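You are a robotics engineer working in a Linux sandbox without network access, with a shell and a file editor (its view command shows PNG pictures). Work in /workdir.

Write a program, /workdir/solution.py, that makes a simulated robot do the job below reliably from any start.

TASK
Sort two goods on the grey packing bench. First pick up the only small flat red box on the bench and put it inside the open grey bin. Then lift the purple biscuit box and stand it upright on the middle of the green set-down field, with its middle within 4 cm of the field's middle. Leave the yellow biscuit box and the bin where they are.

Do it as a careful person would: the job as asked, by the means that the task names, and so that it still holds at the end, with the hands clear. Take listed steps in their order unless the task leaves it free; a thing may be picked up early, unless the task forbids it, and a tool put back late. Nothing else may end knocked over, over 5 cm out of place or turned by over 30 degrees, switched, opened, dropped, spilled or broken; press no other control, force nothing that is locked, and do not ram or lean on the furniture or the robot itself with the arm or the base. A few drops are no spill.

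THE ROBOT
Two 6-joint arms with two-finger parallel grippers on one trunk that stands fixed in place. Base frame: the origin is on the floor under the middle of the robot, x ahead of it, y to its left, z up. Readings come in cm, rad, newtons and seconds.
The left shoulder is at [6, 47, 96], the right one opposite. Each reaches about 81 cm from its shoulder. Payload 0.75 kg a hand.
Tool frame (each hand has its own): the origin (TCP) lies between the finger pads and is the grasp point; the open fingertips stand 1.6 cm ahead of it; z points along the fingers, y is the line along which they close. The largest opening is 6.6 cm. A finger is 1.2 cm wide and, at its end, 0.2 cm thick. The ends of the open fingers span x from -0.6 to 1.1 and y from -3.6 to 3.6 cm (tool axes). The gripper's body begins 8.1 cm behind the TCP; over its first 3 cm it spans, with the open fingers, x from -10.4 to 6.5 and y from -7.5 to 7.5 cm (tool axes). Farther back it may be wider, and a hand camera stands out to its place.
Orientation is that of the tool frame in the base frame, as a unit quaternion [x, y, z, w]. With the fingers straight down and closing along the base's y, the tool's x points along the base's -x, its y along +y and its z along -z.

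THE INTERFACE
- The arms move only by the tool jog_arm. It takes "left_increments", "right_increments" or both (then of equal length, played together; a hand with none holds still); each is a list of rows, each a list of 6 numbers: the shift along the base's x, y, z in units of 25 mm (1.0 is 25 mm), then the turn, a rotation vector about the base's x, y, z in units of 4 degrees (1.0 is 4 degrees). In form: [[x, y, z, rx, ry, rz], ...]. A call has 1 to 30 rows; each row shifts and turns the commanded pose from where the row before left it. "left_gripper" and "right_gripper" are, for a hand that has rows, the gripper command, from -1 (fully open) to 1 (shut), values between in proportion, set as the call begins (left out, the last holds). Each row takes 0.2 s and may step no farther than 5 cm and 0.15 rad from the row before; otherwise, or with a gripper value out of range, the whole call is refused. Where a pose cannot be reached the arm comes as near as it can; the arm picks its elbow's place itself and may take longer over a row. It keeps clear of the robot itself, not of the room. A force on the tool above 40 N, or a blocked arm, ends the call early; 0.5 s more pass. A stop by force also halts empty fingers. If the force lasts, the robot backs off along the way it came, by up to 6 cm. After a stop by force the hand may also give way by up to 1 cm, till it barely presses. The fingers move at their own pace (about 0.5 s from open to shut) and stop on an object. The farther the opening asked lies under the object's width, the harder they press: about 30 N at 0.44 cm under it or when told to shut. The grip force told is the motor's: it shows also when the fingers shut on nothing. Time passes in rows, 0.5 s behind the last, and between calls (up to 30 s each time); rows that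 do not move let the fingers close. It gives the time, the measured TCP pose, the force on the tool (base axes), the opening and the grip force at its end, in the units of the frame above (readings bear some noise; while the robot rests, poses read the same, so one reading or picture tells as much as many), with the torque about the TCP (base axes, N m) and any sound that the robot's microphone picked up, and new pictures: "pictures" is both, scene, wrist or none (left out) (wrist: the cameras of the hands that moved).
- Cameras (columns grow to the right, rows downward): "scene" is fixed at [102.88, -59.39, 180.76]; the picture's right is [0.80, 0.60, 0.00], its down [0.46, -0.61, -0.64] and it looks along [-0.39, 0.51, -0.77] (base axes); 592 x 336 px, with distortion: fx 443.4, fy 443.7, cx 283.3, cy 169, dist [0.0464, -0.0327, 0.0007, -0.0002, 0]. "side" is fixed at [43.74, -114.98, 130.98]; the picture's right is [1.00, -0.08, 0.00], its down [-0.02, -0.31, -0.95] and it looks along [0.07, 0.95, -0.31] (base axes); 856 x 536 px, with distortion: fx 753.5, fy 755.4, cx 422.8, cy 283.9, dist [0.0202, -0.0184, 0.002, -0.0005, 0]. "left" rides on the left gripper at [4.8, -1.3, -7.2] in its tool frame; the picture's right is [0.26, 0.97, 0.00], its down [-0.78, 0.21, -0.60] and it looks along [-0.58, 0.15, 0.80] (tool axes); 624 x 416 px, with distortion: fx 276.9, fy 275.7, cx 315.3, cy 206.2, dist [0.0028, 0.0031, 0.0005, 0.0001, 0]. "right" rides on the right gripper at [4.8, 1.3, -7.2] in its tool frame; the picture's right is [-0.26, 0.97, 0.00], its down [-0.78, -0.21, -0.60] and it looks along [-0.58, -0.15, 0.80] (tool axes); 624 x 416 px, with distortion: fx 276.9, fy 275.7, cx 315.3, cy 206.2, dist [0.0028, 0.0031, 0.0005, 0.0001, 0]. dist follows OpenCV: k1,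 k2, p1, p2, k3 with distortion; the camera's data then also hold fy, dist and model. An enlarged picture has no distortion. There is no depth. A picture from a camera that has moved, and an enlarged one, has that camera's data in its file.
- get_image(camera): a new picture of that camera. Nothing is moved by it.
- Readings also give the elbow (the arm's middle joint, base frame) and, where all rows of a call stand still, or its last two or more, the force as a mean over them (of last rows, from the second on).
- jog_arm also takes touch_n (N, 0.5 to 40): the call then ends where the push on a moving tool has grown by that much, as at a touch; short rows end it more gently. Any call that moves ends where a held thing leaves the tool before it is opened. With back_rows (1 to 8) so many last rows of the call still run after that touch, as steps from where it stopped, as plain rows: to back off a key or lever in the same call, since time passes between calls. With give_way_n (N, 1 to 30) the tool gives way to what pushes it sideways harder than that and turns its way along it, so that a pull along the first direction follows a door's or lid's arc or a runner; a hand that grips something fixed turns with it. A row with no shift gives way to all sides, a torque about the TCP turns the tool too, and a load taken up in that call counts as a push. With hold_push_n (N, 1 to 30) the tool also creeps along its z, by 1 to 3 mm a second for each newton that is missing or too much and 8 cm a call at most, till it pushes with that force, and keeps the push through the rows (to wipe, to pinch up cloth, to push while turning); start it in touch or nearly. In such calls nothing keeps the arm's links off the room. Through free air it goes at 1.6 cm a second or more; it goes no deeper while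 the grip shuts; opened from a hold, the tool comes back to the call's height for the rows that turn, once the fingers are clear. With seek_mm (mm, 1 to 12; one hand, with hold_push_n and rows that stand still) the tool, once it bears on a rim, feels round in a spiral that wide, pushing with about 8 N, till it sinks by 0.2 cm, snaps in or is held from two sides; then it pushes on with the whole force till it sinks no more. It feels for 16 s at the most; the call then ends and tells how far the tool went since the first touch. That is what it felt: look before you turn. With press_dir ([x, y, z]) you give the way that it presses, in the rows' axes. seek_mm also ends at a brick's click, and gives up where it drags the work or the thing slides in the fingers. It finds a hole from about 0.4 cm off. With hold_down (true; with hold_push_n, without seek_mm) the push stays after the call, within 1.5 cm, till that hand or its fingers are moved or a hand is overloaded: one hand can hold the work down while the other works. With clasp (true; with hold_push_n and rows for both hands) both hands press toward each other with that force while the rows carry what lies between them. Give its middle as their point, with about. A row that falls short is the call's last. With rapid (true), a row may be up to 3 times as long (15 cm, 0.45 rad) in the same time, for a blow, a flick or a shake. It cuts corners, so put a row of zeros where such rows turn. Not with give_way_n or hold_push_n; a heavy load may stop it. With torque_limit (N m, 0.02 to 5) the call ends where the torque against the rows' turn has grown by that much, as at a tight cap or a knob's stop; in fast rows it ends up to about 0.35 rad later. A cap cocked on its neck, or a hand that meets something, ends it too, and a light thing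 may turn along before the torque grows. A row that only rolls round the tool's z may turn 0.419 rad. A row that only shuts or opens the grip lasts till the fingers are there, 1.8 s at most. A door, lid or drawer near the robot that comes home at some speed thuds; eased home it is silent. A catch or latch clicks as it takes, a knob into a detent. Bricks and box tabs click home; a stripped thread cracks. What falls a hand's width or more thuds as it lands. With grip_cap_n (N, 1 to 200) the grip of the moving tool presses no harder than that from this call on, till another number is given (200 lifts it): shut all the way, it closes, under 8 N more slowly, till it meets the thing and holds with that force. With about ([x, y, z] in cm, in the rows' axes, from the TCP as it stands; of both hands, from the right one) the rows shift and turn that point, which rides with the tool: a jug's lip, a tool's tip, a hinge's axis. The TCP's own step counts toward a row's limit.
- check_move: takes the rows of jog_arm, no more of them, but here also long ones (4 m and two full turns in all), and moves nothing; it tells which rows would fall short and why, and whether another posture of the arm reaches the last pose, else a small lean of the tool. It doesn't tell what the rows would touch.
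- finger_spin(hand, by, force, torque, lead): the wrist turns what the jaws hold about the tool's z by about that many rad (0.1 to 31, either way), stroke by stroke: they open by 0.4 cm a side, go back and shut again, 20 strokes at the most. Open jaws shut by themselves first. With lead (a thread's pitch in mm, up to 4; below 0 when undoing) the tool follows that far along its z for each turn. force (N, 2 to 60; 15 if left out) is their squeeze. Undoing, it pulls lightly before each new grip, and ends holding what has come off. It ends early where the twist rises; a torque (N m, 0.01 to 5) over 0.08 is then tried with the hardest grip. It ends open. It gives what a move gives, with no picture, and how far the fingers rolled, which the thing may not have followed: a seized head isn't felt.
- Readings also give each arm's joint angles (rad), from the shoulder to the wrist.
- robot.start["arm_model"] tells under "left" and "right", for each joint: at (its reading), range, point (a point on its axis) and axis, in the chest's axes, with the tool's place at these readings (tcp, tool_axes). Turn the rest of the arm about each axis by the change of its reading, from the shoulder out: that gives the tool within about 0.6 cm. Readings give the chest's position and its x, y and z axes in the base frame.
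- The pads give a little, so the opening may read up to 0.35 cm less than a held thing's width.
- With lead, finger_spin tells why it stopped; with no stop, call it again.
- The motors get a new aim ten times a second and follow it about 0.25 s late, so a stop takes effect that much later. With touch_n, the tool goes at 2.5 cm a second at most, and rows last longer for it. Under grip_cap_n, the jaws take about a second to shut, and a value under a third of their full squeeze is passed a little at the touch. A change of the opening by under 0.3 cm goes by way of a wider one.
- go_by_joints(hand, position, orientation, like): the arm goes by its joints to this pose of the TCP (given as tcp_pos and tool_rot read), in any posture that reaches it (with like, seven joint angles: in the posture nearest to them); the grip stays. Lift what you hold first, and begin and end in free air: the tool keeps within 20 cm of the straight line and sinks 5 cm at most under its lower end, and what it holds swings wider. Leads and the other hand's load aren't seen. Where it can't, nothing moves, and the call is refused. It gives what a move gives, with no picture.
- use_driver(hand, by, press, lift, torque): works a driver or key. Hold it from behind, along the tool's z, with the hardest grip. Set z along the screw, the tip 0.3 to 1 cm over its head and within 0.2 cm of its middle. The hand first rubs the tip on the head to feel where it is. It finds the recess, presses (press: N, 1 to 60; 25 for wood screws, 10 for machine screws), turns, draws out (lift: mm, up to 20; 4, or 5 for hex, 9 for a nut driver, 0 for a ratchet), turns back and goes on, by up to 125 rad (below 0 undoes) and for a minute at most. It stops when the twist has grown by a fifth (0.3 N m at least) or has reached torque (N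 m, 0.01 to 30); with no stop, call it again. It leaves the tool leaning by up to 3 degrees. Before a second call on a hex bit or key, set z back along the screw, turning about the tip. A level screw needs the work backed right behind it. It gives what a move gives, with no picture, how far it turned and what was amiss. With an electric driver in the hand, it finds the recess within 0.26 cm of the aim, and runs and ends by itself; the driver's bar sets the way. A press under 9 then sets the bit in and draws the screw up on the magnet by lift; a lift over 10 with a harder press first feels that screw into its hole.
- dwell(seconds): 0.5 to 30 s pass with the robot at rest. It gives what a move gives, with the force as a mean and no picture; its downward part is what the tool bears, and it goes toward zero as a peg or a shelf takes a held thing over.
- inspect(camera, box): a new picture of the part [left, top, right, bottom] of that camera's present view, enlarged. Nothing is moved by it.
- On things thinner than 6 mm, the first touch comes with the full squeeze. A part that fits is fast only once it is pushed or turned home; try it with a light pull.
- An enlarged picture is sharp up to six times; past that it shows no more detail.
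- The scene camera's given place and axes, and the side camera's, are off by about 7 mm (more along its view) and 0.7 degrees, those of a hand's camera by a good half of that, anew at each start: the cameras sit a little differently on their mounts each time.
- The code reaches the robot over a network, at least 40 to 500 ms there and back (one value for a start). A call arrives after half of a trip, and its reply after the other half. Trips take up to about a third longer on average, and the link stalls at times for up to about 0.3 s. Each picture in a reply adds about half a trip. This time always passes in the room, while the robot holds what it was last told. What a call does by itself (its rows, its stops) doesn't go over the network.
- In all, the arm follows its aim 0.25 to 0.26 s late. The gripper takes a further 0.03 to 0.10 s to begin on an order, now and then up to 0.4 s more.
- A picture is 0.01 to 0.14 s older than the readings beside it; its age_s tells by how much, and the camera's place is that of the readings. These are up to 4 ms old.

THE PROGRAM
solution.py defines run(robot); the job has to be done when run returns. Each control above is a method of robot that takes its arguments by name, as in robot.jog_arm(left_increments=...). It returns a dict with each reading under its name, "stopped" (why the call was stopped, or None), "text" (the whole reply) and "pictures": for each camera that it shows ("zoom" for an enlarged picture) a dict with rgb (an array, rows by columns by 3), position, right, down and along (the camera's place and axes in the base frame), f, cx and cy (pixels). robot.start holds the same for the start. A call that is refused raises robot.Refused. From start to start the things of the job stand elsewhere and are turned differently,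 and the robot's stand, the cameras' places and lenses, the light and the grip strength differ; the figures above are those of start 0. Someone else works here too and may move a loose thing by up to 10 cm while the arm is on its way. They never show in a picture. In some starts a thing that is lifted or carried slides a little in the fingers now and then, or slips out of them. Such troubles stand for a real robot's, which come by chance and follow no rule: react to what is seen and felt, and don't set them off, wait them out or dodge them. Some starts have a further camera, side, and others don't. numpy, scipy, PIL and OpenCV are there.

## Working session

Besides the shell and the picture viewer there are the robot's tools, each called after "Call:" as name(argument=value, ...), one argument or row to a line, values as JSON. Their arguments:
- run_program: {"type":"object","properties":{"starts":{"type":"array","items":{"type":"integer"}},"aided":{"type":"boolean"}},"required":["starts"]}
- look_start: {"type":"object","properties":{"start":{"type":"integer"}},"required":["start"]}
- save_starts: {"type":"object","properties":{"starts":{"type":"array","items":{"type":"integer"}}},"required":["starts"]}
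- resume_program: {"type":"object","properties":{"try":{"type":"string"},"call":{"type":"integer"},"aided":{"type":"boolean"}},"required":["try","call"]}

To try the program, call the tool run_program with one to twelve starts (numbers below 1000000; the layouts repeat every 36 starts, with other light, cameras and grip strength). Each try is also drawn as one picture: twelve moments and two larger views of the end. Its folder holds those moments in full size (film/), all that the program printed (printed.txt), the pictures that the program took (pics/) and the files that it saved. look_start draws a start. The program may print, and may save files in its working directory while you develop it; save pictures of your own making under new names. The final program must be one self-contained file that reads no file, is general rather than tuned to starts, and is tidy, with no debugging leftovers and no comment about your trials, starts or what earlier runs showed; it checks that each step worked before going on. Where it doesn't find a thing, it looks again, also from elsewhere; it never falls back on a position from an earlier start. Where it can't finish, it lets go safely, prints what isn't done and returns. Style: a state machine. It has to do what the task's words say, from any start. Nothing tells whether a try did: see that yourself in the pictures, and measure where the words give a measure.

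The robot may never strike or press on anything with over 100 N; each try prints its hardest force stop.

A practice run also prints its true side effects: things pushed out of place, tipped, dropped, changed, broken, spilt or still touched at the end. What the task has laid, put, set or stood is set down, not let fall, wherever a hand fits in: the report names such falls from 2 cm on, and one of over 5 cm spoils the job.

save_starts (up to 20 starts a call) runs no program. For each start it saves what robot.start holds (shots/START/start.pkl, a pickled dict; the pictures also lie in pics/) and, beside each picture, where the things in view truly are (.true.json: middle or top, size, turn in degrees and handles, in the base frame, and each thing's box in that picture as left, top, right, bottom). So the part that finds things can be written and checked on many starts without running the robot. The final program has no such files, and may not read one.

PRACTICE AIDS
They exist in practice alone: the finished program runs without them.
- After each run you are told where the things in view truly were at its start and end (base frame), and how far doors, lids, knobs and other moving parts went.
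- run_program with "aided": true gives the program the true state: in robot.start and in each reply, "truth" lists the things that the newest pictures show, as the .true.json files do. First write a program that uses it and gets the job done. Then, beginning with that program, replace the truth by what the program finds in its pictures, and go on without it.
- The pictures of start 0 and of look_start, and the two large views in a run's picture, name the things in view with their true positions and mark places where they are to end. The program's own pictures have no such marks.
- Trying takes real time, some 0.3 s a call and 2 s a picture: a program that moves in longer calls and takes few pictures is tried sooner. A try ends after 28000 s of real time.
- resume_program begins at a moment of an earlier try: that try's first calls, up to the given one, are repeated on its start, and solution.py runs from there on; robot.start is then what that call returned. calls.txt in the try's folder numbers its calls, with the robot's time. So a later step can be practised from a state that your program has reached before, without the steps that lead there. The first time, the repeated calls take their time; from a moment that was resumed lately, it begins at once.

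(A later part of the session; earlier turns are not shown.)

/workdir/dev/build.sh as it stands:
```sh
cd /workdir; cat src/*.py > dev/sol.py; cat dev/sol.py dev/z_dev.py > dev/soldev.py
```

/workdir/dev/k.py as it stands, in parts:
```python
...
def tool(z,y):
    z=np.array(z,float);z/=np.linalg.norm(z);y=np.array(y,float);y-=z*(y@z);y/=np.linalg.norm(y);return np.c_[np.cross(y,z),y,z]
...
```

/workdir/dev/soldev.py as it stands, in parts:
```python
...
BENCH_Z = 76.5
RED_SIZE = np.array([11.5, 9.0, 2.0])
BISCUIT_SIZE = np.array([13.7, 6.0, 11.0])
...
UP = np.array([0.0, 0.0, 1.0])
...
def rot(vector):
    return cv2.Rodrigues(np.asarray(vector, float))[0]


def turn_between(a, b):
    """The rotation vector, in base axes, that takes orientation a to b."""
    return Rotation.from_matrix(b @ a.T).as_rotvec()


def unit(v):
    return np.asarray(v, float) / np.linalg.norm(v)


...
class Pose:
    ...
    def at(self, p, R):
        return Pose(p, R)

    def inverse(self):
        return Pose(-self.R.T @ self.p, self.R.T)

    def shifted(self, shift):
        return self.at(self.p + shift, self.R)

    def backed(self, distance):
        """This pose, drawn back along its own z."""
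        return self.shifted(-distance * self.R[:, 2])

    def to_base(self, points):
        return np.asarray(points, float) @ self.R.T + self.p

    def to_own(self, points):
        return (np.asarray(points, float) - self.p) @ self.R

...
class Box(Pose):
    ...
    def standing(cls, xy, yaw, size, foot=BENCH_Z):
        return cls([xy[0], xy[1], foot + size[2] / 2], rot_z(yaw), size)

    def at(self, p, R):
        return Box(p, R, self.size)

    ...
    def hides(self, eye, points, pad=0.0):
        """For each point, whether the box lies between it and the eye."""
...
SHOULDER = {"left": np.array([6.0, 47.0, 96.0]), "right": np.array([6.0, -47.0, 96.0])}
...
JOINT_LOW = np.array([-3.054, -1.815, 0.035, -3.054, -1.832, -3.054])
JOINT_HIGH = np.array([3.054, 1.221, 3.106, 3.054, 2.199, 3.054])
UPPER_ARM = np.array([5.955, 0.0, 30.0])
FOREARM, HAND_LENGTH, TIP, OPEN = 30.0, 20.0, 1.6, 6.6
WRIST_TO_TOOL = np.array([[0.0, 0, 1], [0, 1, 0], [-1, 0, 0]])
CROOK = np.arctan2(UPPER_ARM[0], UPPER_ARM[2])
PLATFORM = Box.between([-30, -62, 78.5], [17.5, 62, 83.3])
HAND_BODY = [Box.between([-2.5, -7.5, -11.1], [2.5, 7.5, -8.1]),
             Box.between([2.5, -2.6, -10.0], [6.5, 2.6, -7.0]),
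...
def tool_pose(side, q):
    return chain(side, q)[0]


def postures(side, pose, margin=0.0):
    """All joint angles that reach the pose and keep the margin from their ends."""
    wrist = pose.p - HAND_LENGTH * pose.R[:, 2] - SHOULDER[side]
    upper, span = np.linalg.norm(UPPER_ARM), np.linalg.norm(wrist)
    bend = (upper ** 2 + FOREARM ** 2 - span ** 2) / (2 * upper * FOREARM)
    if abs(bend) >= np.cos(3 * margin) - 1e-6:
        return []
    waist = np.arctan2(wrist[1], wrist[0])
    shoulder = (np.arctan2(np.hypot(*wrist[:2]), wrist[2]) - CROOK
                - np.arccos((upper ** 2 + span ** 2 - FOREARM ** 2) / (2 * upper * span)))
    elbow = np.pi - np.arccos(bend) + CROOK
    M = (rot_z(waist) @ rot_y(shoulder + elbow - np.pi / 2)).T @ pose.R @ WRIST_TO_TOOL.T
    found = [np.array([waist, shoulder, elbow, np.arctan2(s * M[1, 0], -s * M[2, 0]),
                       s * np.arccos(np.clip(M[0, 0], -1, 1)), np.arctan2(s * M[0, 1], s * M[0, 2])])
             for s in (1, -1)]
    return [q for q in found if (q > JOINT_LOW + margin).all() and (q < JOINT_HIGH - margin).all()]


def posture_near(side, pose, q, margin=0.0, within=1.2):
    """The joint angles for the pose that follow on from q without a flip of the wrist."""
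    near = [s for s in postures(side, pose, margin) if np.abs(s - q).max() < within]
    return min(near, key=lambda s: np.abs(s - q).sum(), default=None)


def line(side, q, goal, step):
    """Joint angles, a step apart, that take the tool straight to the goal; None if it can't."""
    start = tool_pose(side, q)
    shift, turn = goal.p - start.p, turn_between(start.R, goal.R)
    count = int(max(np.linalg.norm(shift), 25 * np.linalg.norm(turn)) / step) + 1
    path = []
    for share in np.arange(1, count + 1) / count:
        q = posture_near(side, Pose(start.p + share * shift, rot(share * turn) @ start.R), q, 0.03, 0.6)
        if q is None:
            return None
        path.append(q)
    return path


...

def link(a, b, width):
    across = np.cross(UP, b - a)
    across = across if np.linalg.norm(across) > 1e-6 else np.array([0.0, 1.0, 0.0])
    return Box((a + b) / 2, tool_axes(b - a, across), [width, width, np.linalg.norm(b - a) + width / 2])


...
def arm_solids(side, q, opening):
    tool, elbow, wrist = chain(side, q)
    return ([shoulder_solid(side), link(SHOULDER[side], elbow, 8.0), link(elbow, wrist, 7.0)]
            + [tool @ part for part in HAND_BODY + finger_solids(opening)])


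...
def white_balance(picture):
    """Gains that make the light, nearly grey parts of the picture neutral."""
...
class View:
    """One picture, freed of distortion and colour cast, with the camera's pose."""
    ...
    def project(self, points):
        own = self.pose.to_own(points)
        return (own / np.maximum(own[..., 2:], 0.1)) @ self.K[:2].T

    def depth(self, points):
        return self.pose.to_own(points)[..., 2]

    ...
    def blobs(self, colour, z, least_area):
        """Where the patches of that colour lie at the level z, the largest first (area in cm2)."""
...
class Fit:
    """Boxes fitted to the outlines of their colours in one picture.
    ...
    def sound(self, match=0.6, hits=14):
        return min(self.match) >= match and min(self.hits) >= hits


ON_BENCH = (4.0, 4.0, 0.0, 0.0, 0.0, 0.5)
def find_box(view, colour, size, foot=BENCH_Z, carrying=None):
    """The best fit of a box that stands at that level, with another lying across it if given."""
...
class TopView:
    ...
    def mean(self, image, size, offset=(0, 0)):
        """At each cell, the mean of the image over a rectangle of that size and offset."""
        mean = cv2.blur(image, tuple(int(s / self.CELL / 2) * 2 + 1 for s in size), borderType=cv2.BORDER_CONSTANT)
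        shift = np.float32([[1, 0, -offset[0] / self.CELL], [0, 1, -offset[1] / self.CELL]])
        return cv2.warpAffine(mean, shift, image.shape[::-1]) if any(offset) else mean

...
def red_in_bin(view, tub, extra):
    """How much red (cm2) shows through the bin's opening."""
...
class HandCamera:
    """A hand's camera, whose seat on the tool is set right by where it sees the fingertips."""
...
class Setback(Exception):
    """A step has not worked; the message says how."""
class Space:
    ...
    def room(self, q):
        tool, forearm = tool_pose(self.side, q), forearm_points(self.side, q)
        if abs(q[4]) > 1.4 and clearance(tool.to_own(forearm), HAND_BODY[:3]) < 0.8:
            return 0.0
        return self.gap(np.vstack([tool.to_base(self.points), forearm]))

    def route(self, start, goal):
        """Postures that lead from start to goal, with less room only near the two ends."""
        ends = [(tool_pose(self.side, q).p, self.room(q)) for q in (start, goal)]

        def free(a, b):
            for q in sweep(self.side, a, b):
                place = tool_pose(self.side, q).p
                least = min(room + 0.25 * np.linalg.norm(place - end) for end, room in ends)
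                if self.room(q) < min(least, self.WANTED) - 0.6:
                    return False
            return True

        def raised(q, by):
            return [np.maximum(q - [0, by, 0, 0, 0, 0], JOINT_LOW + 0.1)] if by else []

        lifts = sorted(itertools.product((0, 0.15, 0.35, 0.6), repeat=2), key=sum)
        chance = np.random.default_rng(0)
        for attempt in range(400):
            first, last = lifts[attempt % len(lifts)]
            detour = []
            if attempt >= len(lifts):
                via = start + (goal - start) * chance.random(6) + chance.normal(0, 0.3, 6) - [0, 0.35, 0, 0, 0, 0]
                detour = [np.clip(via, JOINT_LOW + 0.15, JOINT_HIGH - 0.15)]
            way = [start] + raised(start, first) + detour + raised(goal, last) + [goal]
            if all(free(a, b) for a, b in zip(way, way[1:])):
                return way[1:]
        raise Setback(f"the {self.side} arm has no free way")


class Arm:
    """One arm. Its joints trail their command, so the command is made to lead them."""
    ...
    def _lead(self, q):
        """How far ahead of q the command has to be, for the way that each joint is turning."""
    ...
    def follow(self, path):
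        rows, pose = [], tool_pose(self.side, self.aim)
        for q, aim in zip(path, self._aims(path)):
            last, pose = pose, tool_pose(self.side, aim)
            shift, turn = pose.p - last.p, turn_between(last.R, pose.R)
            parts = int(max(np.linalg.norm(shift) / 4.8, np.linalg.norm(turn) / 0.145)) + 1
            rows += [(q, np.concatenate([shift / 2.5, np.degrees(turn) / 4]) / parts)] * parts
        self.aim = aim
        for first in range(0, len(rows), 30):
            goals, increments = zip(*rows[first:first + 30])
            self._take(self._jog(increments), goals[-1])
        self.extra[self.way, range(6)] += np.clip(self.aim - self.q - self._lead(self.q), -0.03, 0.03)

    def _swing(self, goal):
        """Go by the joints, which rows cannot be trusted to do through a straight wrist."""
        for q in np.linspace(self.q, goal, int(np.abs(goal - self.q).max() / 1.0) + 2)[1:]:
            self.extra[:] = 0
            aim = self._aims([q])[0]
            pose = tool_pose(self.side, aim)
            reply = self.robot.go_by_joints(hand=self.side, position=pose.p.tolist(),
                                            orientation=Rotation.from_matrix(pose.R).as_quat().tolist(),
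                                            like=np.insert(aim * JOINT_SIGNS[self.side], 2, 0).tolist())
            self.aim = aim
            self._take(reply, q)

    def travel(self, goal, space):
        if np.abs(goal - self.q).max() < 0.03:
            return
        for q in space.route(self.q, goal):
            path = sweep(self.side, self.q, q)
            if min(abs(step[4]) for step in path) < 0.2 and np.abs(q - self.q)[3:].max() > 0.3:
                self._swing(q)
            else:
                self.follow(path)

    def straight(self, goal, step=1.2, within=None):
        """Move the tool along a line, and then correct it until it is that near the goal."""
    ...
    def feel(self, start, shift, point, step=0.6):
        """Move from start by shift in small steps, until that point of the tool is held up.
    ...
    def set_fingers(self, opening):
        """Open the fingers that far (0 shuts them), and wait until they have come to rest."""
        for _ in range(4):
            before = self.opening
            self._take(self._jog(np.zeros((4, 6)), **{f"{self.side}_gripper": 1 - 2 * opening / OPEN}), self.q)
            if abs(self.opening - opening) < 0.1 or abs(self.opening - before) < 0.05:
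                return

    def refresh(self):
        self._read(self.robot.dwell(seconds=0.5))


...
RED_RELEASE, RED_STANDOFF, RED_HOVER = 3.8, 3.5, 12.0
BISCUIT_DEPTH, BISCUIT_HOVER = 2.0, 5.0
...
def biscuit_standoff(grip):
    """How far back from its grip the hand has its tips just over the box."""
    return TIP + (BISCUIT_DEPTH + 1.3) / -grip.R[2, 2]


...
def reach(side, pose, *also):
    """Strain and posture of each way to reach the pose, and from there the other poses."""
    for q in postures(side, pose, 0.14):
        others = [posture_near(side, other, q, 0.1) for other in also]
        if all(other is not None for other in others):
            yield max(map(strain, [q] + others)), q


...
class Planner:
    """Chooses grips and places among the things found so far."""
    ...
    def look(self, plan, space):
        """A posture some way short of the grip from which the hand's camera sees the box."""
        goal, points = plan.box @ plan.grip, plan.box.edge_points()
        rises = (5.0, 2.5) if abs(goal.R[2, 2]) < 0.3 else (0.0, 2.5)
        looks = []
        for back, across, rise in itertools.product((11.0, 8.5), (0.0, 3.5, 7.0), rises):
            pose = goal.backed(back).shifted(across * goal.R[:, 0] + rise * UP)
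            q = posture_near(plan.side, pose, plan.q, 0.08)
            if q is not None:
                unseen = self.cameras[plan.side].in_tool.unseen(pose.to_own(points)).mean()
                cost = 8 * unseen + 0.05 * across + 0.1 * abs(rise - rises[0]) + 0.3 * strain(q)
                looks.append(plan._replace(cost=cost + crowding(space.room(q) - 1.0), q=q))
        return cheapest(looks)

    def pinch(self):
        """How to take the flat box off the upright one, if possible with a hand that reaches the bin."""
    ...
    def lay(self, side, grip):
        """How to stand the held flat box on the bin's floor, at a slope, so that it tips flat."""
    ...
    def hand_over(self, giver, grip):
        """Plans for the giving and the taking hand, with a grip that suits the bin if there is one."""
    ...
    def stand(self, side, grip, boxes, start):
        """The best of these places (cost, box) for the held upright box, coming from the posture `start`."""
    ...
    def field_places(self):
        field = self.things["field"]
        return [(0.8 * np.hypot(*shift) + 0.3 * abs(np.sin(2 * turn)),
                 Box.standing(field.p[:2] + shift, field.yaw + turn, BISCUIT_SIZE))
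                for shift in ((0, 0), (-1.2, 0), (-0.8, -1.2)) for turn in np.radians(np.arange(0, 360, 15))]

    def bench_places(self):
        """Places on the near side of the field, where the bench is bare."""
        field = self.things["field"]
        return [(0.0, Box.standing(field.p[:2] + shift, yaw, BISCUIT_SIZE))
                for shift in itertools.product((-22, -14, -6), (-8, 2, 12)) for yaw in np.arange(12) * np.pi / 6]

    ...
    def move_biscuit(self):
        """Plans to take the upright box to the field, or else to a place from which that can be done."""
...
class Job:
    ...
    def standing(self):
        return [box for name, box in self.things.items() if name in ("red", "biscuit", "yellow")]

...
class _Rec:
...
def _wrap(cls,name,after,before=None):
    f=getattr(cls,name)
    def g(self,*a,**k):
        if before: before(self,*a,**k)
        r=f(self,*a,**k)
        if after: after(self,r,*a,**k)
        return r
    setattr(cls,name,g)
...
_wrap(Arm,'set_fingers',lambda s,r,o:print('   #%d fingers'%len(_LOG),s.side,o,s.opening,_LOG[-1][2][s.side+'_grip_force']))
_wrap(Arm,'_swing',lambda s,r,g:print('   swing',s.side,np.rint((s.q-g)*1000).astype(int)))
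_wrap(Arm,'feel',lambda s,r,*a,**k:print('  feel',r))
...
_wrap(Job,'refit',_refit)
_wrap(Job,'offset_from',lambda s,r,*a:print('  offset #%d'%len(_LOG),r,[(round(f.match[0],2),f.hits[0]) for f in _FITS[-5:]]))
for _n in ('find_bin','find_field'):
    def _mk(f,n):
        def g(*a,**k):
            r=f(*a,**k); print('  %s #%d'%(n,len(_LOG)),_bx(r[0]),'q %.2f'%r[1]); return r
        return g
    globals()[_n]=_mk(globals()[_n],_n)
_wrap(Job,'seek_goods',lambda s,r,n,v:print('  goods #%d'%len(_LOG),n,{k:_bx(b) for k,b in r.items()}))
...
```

```bash
cd /workdir && python - <<'E'
s=open('src/a_geometry.py').read()
s=s.replace("if abs(bend) >= np.cos(3 * margin) - 1e-6:","if abs(bend) >= np.cos(LEAST_BEND + margin):")
s=s.replace("CROOK = np.arctan2(UPPER_ARM[0], UPPER_ARM[2])\n","CROOK = np.arctan2(UPPER_ARM[0], UPPER_ARM[2])\nLEAST_BEND = 0.38  # With a straighter elbow, friction reads as a force that stops the arm.\n")
a=s.index('def line(side'); b=s.index('def link(')
s=s[:a]+'''def eased(steps):
    """Shares of a way of so many steps, with shorter ones at its two ends."""
    lengths = np.array([1.0] if steps < 1 else [0.5] + [1.0] * int(steps) + [0.5, 0.2])
    return lengths.cumsum() / lengths.sum()


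def line(side, q, goal, step=1.2):
    """Joint angles, a step apart, that take the tool straight to the goal; None if it can't."""
    start = tool_pose(side, q)
    shift, turn = goal.p - start.p, turn_between(start.R, goal.R)
    path = []
    for share in eased(max(np.linalg.norm(shift), 25 * np.linalg.norm(turn)) / step):
        q = posture_near(side, Pose(start.p + share * shift, rot(share * turn) @ start.R), q, 0.02, 0.6)
        if q is None:
            return None
        path.append(q)
    return path


def sweep(side, a, b):
    """Joint angles from a to b, close enough for one row each."""
    places = [tool_pose(side, q).p for q in np.linspace(a, b, 9)]
    length = np.linalg.norm(np.diff(places, axis=0), axis=1).sum()
    return [a + share * (b - a) for share in eased(max(length / 3.0, np.linalg.norm(b - a) / 0.11))]


'''+s[b:]
open('src/a_geometry.py','w').write(s)

s=open('src/d_motion.py').read()
s=s.replace('''        self.extra[self.way, range(6)] += np.clip(self.aim - self.q - self._lead(self.q), -0.03, 0.03)

    def _swing(self, goal):
        """Go by the joints, which rows cannot be trusted to do through a straight wrist."""
        for q in np.linspace(self.q, goal, int(np.abs(goal - self.q).max() / 1.0) + 2)[1:]:
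            self.extra[:] = 0
''','''
    def swing(self, goal):
        """Go by the joints. Unlike rows, this passes a straight wrist and sets the command anew."""
        for q in np.linspace(self.q, goal, int(np.abs(goal - self.q).max() / 0.9) + 2)[1:]:
''')
s=s.replace('''        for q in space.route(self.q, goal):
''','''        self.extra[:] = 0
        for q in space.route(self.q, goal):
''').replace("self._swing(q)","self.swing(q)")
s=s.replace('''            self.follow(path)
            if within and''','''            self.follow(path)
            self.extra[self.way, range(6)] += 0.7 * np.clip(self.aim - self.q - self._lead(self.q), -0.02, 0.02)
            if within and''')
s=s.replace('''                if self.room(q) < min(least, self.WANTED) - 0.6:''','''                if self.room(q) < min(least, self.WANTED) - 0.6:''')
s=s.replace("detour = [np.clip(via, JOINT_LOW + 0.15, JOINT_HIGH - 0.15)]","detour = [np.clip(via, JOINT_LOW + [0.2, 0.2, 0.9, 0.2, 0.2, 0.2], JOINT_HIGH - 0.2)]")
open('src/d_motion.py','w').write(s)

s=open('src/e_plans.py').read()
s=s.replace("others = [posture_near(side, other, q, 0.1) for other in also]","others = [posture_near(side, other, q, 0.12) for other in also]")
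s=s.replace("q = posture_near(plan.side, pose, plan.q, 0.08)","q = posture_near(plan.side, pose, plan.q, 0.14)")
open('src/e_plans.py','w').write(s)
E
cat > src/f_job.py <<'E'
# --------------------------------------------------------------- the state machine

COLOUR = {"red": "red", "biscuit": "purple"}
GRIP_WIDTH = {"red": (1.3, 2.8), "biscuit": (5.3, 6.35)}
FINDERS = {"bin": (find_bin, 0.62), "field": (find_field, 0.2)}
FIELD_TOLERANCE, MOST_SETBACKS, MOST_STEPS = 2.6, 12, 70
LEVEL = np.array([1.0, 1.0, 0.0])

# `load` is the held box in the tool's frame.
Held = namedtuple("Held", "name side load")


def rest_posture(side, outward):
    return np.array([outward * np.sign(SHOULDER[side][1]), -0.45, 1.75, 0.0, 1.75, 0.0])


def grip_of(load):
    return load.inverse()


def best_fit(view, boxes, names, spread, search):
    """The best fit from several starting places across the picture."""
    starts = [s * search * view.pose.R[:, k] for s, k in ((0, 0), (1, 0), (-1, 0), (1, 1), (-1, 1))]
    return max((Fit(view, [box.shifted(start) for box in boxes], [COLOUR[name] for name in names], spread,
                    (0.3, 0.3, 0.03), search) for start in starts), key=lambda fit: fit.score)


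class Job:
    """Each state is a method that does one step and returns the name of the next state."""

    def __init__(self, robot):
        self.robot = robot
        pictures = robot.start["pictures"]
        self.arms = {side: Arm(robot, side) for side in SHOULDER}
        self.cameras = {side: HandCamera(pictures[side], arm.tool) for side, arm in self.arms.items()}
        self.fixed = {name: View(pictures[name], white_balance(pictures[name]))
                      for name in ("scene", "side") if name in pictures}
        self.drift = {name: np.zeros(3) for name in self.fixed}
        self.things, self.source = {}, {}
        self.held = self.next_plan = None
        self.planner = Planner(self.things, self.arms, self.cameras)
        self.red_done = self.biscuit_done = False
        self.setbacks = 0

    def run(self):
        state = "begin"
        for _ in range(MOST_STEPS):
            if state == "done" or self.setbacks > MOST_SETBACKS:
                break
            try:
                state = getattr(self, state)()
            except (Setback, self.robot.Refused) as trouble:
                print(f"{state}: {trouble}")
                self.setbacks += 1
                self.planner.variety = min(0.4 * (self.setbacks - 1), 2.0)
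                state = "recover"
        if state == "done":
            print("The red box is in the bin and the purple box stands on the field.")
        else:
            self.give_up()

    # ---- looking

    def hand_view(self, side, tool=None):
        arm = self.arms[side]
        picture = self.robot.get_image(camera=side)["pictures"][side]
        return self.cameras[side].view(picture, tool or arm.tool, arm.opening)

    def fixed_view(self, camera, around=None, half=16.0):
        """A fixed camera's picture, enlarged around a place if one is given; None if that is out of view."""
        whole = self.fixed[camera]
        if around is None:
            picture = self.robot.get_image(camera=camera)["pictures"][camera]
        else:
            centre = whole.project(around - self.drift[camera])
            pixels = whole.K[0, 0] * half / whole.depth(around)
            box = np.clip([centre - pixels, centre + pixels], 0, [whole.width, whole.height]).astype(int)
            if (box[1] - box[0]).min() < max(pixels * 0.7, 8):
                return None
            picture = self.robot.inspect(camera=camera, box=box.ravel().tolist())["pictures"]["zoom"]
        view = View(picture, whole.gains)
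        view.pose = view.pose.shifted(self.drift[camera])
        view.solids = [solid for arm in self.arms.values() for solid in arm_solids(arm.side, arm.q, arm.opening)]
        return view

    def views(self):
        """Pictures of the bench from one place after another, each with its camera's name."""
        for camera in self.fixed:
            yield camera, self.fixed_view(camera)
        for side in SHOULDER:
            for inward in (0.9, 0.45):
                self.arms[side].travel(rest_posture(side, -inward) + [0, 0.45, -0.45, 0, 0, 0], self.planner.space(side))
                yield side, self.hand_view(side)
            self.park(side)

    def seek_goods(self, camera, view):
        """The upright box, with the flat one on it if that is still there."""
        places = view.blobs("purple", BENCH_Z + BISCUIT_SIZE[2] / 2, 12)
        if places and camera in self.fixed:
            view = self.fixed_view(camera, places[0] + UP) or view
        fit = None if self.red_done else find_box(view, "purple", BISCUIT_SIZE, carrying=("red", RED_SIZE))
        fit = fit or find_box(view, "purple", BISCUIT_SIZE)
        return dict(zip(("biscuit", "red"), fit.boxes)) if fit else {}

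    def seek(self, camera, view, found):
        """Add to `found` what this picture shows of the things that are still missing."""
        before = set(found)
        if "biscuit" not in found:
            found.update(self.seek_goods(camera, view))
        if "yellow" not in found:
            for place in view.blobs("yellow", BENCH_Z + BISCUIT_SIZE[2] / 2, 45)[:1]:
                if place[0] > 30:
                    found["yellow"] = Box.standing(place, 0, [14.0, 14.0, BISCUIT_SIZE[2]])
        goods = [found[name] for name in COLOUR if name in found]
        for name, (finder, good) in FINDERS.items():
            if name not in found:
                box, quality = finder(view, goods + [found[key] for key in found.keys() & {"bin"}])
                if quality > good:
                    found[name] = box
        if "red" not in found and "bin" in found and red_in_bin(view, found["bin"], goods) > 10:
            self.red_done = True
        self.source.update({name: camera for name in found.keys() - before})

    def reframe(self, camera, shift):
        """Shift a fixed camera and all that it has found, so that they agree with the arm at work."""
        self.drift[camera] = self.drift[camera] + shift * LEVEL
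        for name, box in self.things.items():
            if self.source[name] == camera:
                self.things[name] = box.shifted(shift * LEVEL)

    def refit(self, side, names, boxes, first):
        """The boxes as the hand's camera sees them now, starting from where they are thought to be."""
        view = self.hand_view(side)
        if first:
            spread = (2.5, 2.5, 2.5, 0.1, 0.1, 0.2) if self.held else (2.5, 2.5, 1.5, 0.06, 0.06, 0.1)
            fit = best_fit(view, boxes, names, spread, 3.5)
        else:
            fit = Fit(view, boxes, [COLOUR[name] for name in names], (0.8, 0.8, 0.8, 0.03, 0.03, 0.04),
                      (0.3, 0.3, 0.03), 1.5)
        if fit.match[0] < 0.55 or fit.hits[0] < 14:
            raise Setback(f"the {side} hand does not see the {COLOUR[names[0]]} box where it should be")
        return fit.boxes

    def compare_cameras(self, names, boxes):
        """Set the camera that found these boxes right by where the hand's camera now sees them."""
        camera, known = self.source[names[0]], [self.things[name] for name in names]
        view = self.fixed_view(camera, known[0].p) if camera in self.fixed else None
        fit = view and Fit(view, known, [COLOUR[name] for name in names], ON_BENCH, (0.3, 0.3, 0.03))
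        if fit and fit.sound():
            self.reframe(camera, boxes[0].p - fit.box.p)
        self.things.update(zip(names, boxes))

    def carried(self):
        return self.arms[self.held.side].tool @ self.held.load

    def find_again(self, name, camera):
        """The bin or the field, looked for near its last place; None if it doesn't show well."""
        finder, good = FINDERS[name]
        in_front = [self.things[key] for key in COLOUR if key in self.things] + [self.carried()]
        box, quality = finder(self.fixed_view(camera), in_front, near=self.things[name].p)
        return box if quality > good else None

    def bin_has_moved(self):
        tub = self.things["bin"]
        seen = self.source["bin"] in self.fixed and self.find_again("bin", self.source["bin"])
        if seen and np.linalg.norm(seen.p - tub.p) + 12 * abs(np.sin(seen.yaw - tub.yaw)) > 2.0:
            self.things["bin"] = seen
            return True
        return False

    def compare_load(self, target):
        """Set the target's place right by a fixed camera that shows both it and the held box."""
        carried = self.carried()
        for camera in sorted(self.fixed, key=lambda camera: camera != self.source[target]):
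            view = self.fixed_view(camera, carried.p, 15.0)
            fit = view and best_fit(view, [carried], [self.held.name], (3.0, 3.0, 1.0, 0.08, 0.08, 0.08), 3.5)
            if fit and fit.sound(0.6, 20):
                seen = self.things[target] if camera == self.source[target] else self.find_again(target, camera)
                if seen:
                    self.things[target], self.source[target] = seen, camera
                    return self.reframe(camera, carried.p - fit.box.p)

    def check_hold(self):
        """Make sure that the box is still in the hand, and see how it sits there."""
        name, side, load = self.held
        if not self.holds(side, name):
            raise Setback(f"the {COLOUR[name]} box is no longer in the hand")
        fit = Fit(self.hand_view(side, Pose(np.zeros(3))), [load], [COLOUR[name]], (1.0, 0.1, 1.0, 0.02, 0.2, 0.02))
        if fit.sound():
            self.held = Held(name, side, fit.box)

    # ---- moves shared by several states

    def park(self, side):
        """Draw the arm aside, to where it hides the least from the scene camera."""
        grid = np.array(list(itertools.product(range(24, 80, 5), range(-38, 48, 5), (BENCH_Z, BENCH_Z + 12))))
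        eye = self.fixed["scene"].pose.p

        def hidden(outward):
            solids = arm_solids(side, rest_posture(side, outward), OPEN)
            return np.any([solid.hides(eye, grid, 2.0) for solid in solids], axis=0).mean() + 0.01 * outward

        self.arms[side].travel(rest_posture(side, min((0.3, 0.8, 1.4), key=hidden)), self.planner.space(side))

    def carry(self, q):
        arm = self.arms[self.held.side]
        arm.travel(q, self.planner.space(arm.side, opening=arm.opening, load=self.held.load))

    def holds(self, side, name):
        return GRIP_WIDTH[name][0] < self.arms[side].opening < GRIP_WIDTH[name][1]

    def line_up(self, plan, names, standoff, within):
        """Bring the open hand to its standoff from the grip, by its own camera. Returns the box."""
        arm, boxes = self.arms[plan.side], [self.things[name] for name in names]
        space = self.planner.space(plan.side)
        look = self.planner.look(plan._replace(box=boxes[0]), space)
        if look is None:
            raise Setback("there is no room to look at the box")
        if arm.opening < OPEN - 0.1:
            arm.set_fingers(OPEN)
        arm.travel(look.q, space)
        boxes = self.refit(plan.side, names, boxes, first=True)
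        if self.held is None:
            self.compare_cameras(names, boxes)
        q = posture_near(plan.side, boxes[0] @ plan.grip, arm.q, 0.04)
        if q is None or (self.held is None and self.planner.space(plan.side, names).room(q) < 0.8):
            raise Setback("the grip that was chosen cannot be had where the box is")
        for _ in range(5):
            arm.straight((boxes[0] @ plan.grip).backed(standoff), within=within)
            boxes = self.refit(plan.side, names, boxes, first=False)
            miss = (boxes[0] @ plan.grip).backed(standoff - TIP).to_own(arm.tool.to_base([0, 0, TIP]))
            if (np.abs(miss) < [0.7, within, 0.7]).all():
                return boxes[0]
        raise Setback("the hand does not come into line with the box")

    def take_hold(self, name, side, box, grip):
        self.arms[side].set_fingers(0)
        if not self.holds(side, name):
            raise Setback(f"the fingers did not close on the {COLOUR[name]} box")
        self.held = Held(name, side, grip.inverse() @ box.at(np.zeros(3), np.eye(3)))
        self.things.pop(name, None)

    def draw_up(self, arm, height):
        """Raise the hand by up to that height, drawing it in where the arm is too short."""
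        inward = unit((SHOULDER[arm.side] - arm.tool.p) * LEVEL)
        for share, pull in itertools.product((1.0, 0.5), (0.0, 0.3)):
            goal = arm.tool.shifted(share * height * (UP + pull * inward))
            if line(arm.side, arm.q, goal):
                return arm.straight(goal, within=1.0)

    def set_down(self, plan, target, hover):
        """Carry the held box over its place, line it up there, and lower it until it bears."""
        arm = self.arms[plan.side]
        self.carry(posture_near(plan.side, (plan.box @ plan.grip).shifted(hover * UP), plan.q))
        self.check_hold()
        if target == "bin" and self.bin_has_moved():
            raise Setback("the bin has been moved")
        before = self.things[target].p
        self.compare_load(target)
        box = plan.box.shifted(self.things[target].p - before)
        pose = box @ self.held.load.inverse()
        if np.linalg.norm(pose.p - (box @ plan.grip).p) > 1.5:
            raise Setback("the box has slid in the fingers")
        if posture_near(plan.side, pose.shifted(-2 * UP), arm.q, 0.04) is None:
            raise Setback("the place is out of reach")
        start = pose.shifted((hover - 1) * UP)
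        arm.straight(start, within=0.4)
        corners = box.corners()
        foot = pose.to_own(corners[corners[:, 2] < corners[:, 2].min() + 0.1].mean(0))
        lowered = arm.feel(start, -(hover + 2.5) * UP, foot)
        if lowered is None or lowered < hover - 4.5:
            raise Setback("the box does not come to rest where it should")

    # ---- states

    def begin(self):
        for arm in self.arms.values():
            arm.swing(arm.q - [0, 0.05, 0, 0, 0, 0])
        return "survey"

    def survey(self):
        for side in self.arms:
            self.park(side)
            self.hand_view(side)
        found = {name: self.things[name] for name in self.things.keys() & {"field"}}
        self.things.pop("red", None)
        for camera, view in self.views():
            self.seek(camera, view, found)
            self.things.update(found)
            if {"biscuit", "bin", "field"} <= found.keys() and (self.red_done or "red" in found):
                break
        else:
            raise Setback("not all things can be found")
        self.biscuit_done = np.linalg.norm((found["biscuit"].p - found["field"].p)[:2]) < FIELD_TOLERANCE
        if not self.red_done:
            return "pinch_red"
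        return "done" if self.biscuit_done else "grip_biscuit"

    def pinch_red(self):
        plan = self.planner.pinch()
        if plan is None:
            raise Setback("no hand reaches the red box")
        arm = self.arms[plan.side]
        red = self.line_up(plan, ["red", "biscuit"], RED_STANDOFF, 0.4)
        arm.straight((red @ plan.grip).shifted(0.3 * UP), step=0.8, within=0.2)
        self.take_hold("red", plan.side, red, plan.grip)
        self.draw_up(arm, 6.0)
        return "route_red"

    def route_red(self):
        """Decide whether the hand that has the red box can lay it into the bin itself."""
        self.check_hold()
        self.bin_has_moved()
        side, grip = self.held.side, self.held.load.inverse()
        self.next_plan = own = self.planner.lay(side, grip)
        if own and own.cost < 3.5:
            return "lay_red"
        plans = self.planner.hand_over(side, grip)
        if plans and (own is None or plans[1].cost + 2.5 < own.cost):
            self.next_plan = plans
            return "pass_red"
        if own is None:
            raise Setback("no hand reaches into the bin")
        return "lay_red"

    def pass_red(self):
        give, take = self.next_plan
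        giver, taker = self.arms[give.side], self.arms[take.side]
        self.carry(give.q)
        self.check_hold()
        self.things["red"] = self.carried()
        try:
            red = self.line_up(take, ["red"], RED_STANDOFF + 0.8, 0.4)
        finally:
            del self.things["red"]
        taker.straight(red @ take.grip, step=0.8, within=0.2)
        self.take_hold("red", take.side, red, take.grip)
        giver.set_fingers(OPEN)
        giver.straight(giver.tool.backed(7.0))
        self.park(give.side)
        return "route_red"

    def lay_red(self):
        arm = self.arms[self.held.side]
        self.set_down(self.next_plan, "bin", RED_HOVER)
        arm.set_fingers(RED_RELEASE)
        self.held = None
        arm.straight(arm.tool.backed(5.0), step=0.5)
        self.draw_up(arm, 9.0)
        arm.set_fingers(OPEN)
        return "survey"

    def grip_biscuit(self):
        plans = self.planner.move_biscuit()
        if plans is None:
            raise Setback("no hand can take the purple box to the field")
        take, put = plans
        self.next_plan = self.things["field"].inverse() @ put.box
        arm, standoff = self.arms[take.side], biscuit_standoff(take.grip)
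        biscuit = self.line_up(take, ["biscuit"], standoff, 0.12)
        goal = biscuit @ take.grip
        if arm.feel(goal.backed(standoff), standoff * goal.R[:, 2], [0, 0, TIP], step=0.9) is not None:
            raise Setback("a finger has met the purple box")
        self.take_hold("biscuit", take.side, biscuit, take.grip)
        self.draw_up(arm, BISCUIT_HOVER)
        return "stand_biscuit"

    def stand_biscuit(self):
        self.check_hold()
        arm, grip = self.arms[self.held.side], self.held.load.inverse()
        staging = np.linalg.norm(self.next_plan.p[:2]) > 4
        places = [(0.0, self.things["field"] @ self.next_plan)] if staging else self.planner.field_places()
        plan = (self.planner.stand(arm.side, grip, places, arm.q)
                or self.planner.stand(arm.side, grip, self.planner.bench_places(), arm.q))
        if plan is None:
            raise Setback("there is no place to stand the purple box")
        self.set_down(plan, "field", BISCUIT_HOVER)
        arm.set_fingers(OPEN)
        self.things["biscuit"], self.held = self.carried(), None
        arm.straight(arm.tool.backed(biscuit_standoff(grip) + 1.5), step=0.6)
        return "survey"

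    def recover(self):
        for arm in self.arms.values():
            arm.refresh()
        if self.held and not self.holds(self.held.side, self.held.name):
            self.held = None
        for arm in self.arms.values():
            if self.held and self.held.side == arm.side:
                continue
            if arm.opening < OPEN - 0.1:
                arm.set_fingers(OPEN)
            if arm.tool.p[2] < 109:
                if line(arm.side, arm.q, arm.tool.backed(6.0)):
                    arm.straight(arm.tool.backed(6.0))
                self.draw_up(arm, 8.0)
            self.park(arm.side)
        if self.held is None:
            return "survey"
        foot = self.carried().corners()[:, 2].min()
        clear = BENCH_Z + (BISCUIT_HOVER if self.held.name == "biscuit" else RED_HOVER)
        if foot < clear - 1:
            self.draw_up(self.arms[self.held.side], clear - foot)
        return "route_red" if self.held.name == "red" else "stand_biscuit"

    def give_up(self):
        print("Not done")


def run(robot):
    Job(robot).run()
E
python - <<'E'
s=open('/workdir/src/f_job.py').read()
s=s.replace('''def grip_of(load):
    return load.inverse()


''','')
open('/workdir/src/f_job.py','w').write(s)
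s=open('/workdir/dev/z_dev.py').read()
s=s.replace("'_swing'","'swing'")
s=s.replace("_wrap(Job,'offset_from',lambda s,r,*a:print('  offset #%d'%len(_LOG),r,[(round(f.match[0],2),f.hits[0]) for f in _FITS[-5:]]))",
"""_wrap(Job,'compare_load',lambda s,r,*a:print('  compare_load #%d'%len(_LOG),s.source[a[0]],[(round(f.match[0],2),f.hits[0]) for f in _FITS[-5:]]))
_wrap(Job,'compare_cameras',lambda s,r,*a:print('  compare_cameras #%d'%len(_LOG),np.array(_FITS[-1].match),_FITS[-1].hits))
_wrap(Job,'reframe',lambda s,r,c,d:print('  reframe',c,d,'now',s.drift[c]))
_wrap(Job,'check_hold',lambda s,r:print('  hold #%d'%len(_LOG),'x',_FITS[-1].x[:3],np.degrees(_FITS[-1].x[3:6]),np.array(_FITS[-1].match),_FITS[-1].hits,'o',s.arms[s.held.side].opening))""")
s=s.replace("    globals()[_n]=_mk(globals()[_n],_n)","    FINDERS[_n[5:]]=(_mk(globals()[_n],_n),FINDERS[_n[5:]][1])")
open('/workdir/dev/z_dev.py','w').write(s)
E
sh dev/build.sh; cp dev/soldev.py solution.py; python -c "import solution"
```

```text
(no output)
```

Call:
run_program(
  starts=[1,12],
)

```text
start 1: the program ran to its end; ended at 192 s after 124 calls; force stops 0; side effects: none; picture: runs/012_start1/film.png
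truly, at the start (base frame, cm): small red box middle [47.1, -20.8, 88.5], turned -131.0 degrees; grey order bin middle [47.9, 9.3, 81.2], turned 175.0 degrees; biscuit box middle [47.1, -20.8, 82.0], turned 139.0 degrees; green set-down field top [59.5, -18.0, 76.5], turned -90.0 degrees
truly, at the end (base frame, cm): small red box middle [47.4, 4.4, 78.0], turned -95.0 degrees; grey order bin middle [47.9, 9.3, 81.2], turned 175.0 degrees; biscuit box middle [60.2, -18.0, 82.0], turned -179.0 degrees; green set-down field top [59.5, -18.0, 76.5], turned -90.0 degrees
truly, parts that move: start button slides from 0 (shut) to 5 (open) mm: -0 at the start, -0 to -0 on the way, -0 at the end; stop button slides from 0 (shut) to 5 (open) mm: -0 at the start, -0 to -0 on the way, -0 at the end; jog button slides from 0 (shut) to 5 (open) mm: -0 at the start, -0 to -0 on the way, -0 at the end; reset button slides from 0 (shut) to 5 (open) mm: -0 at the start, -0 to -0 on the way, -0 at the end; shipping box lid turns from 0 (shut) to 112 (open) degrees: -0 at the start, -0 to -0 on the way, -0 at the end; main switch turns from 0 (shut) to 90 (open) degrees: 90 at the start, 90 to 90 on the way, 90 at the end; lane selector turns from -60 (shut) to 60 (open) degrees: -60 at the start, -60 to -60 on the way, -60 at the end; direction selector turns from -45 (shut) to 45 (open) degrees: 45 at the start, 45 to 45 on the way, 45 at the end
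grip_biscuit: the right hand does not see the purple box where it should be
The red box is in the bin and the purple box stands on the field.
su pir ror par ror lar su grb re su grb stb su t=191

start 12: the program ran to its end; ended at 171 s after 101 calls; force stops 0; side effects: none; picture: runs/012_start12/film.png
truly, at the start (base frame, cm): small red box middle [37.3, -16.2, 88.5], turned -69.0 degrees; grey order bin middle [59.1, 19.4, 81.2], turned -19.0 degrees; biscuit box middle [37.3, -16.2, 82.0], turned -159.0 degrees; green set-down field top [64.5, -18.0, 76.5], turned -90.0 degrees
truly, at the end (base frame, cm): small red box middle [60.2, 25.0, 78.0], turned -18.0 degrees; grey order bin middle [59.1, 19.4, 81.2], turned -19.0 degrees; biscuit box middle [65.2, -18.1, 82.0], turned 180.0 degrees; green set-down field top [64.5, -18.0, 76.5], turned -90.0 degrees; biscuit box middle [56.0, 49.0, 82.0], turned -84.0 degrees
truly, parts that move: check scale tare button slides from 0 (shut) to 2 (open) mm: -0 at the start, -0 to -0 on the way, -0 at the end; shipping box lid turns from 0 (shut) to 112 (open) degrees: -0 at the start, -0 to -0 on the way, -0 at the end; start button slides from 0 (shut) to 5 (open) mm: -0 at the start, -0 to -0 on the way, -0 at the end; stop button slides from 0 (shut) to 5 (open) mm: -0 at the start, -0 to -0 on the way, -0 at the end; main switch turns from 0 (shut) to 90 (open) degrees: 90 at the start, 90 to 90 on the way, 90 at the end; jog button slides from 0 (shut) to 5 (open) mm: -0 at the start, -0 to -0 on the way, -0 at the end; lane selector turns from -60 (shut) to 60 (open) degrees: -60 at the start, -60 to -60 on the way, -60 at the end; reset button slides from 0 (shut) to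 5 (open) mm: -0 at the start, -0 to -0 on the way, -0 at the end
The red box is in the bin and the purple box stands on the field.
su pir ror lar su grb stb su t=169
```

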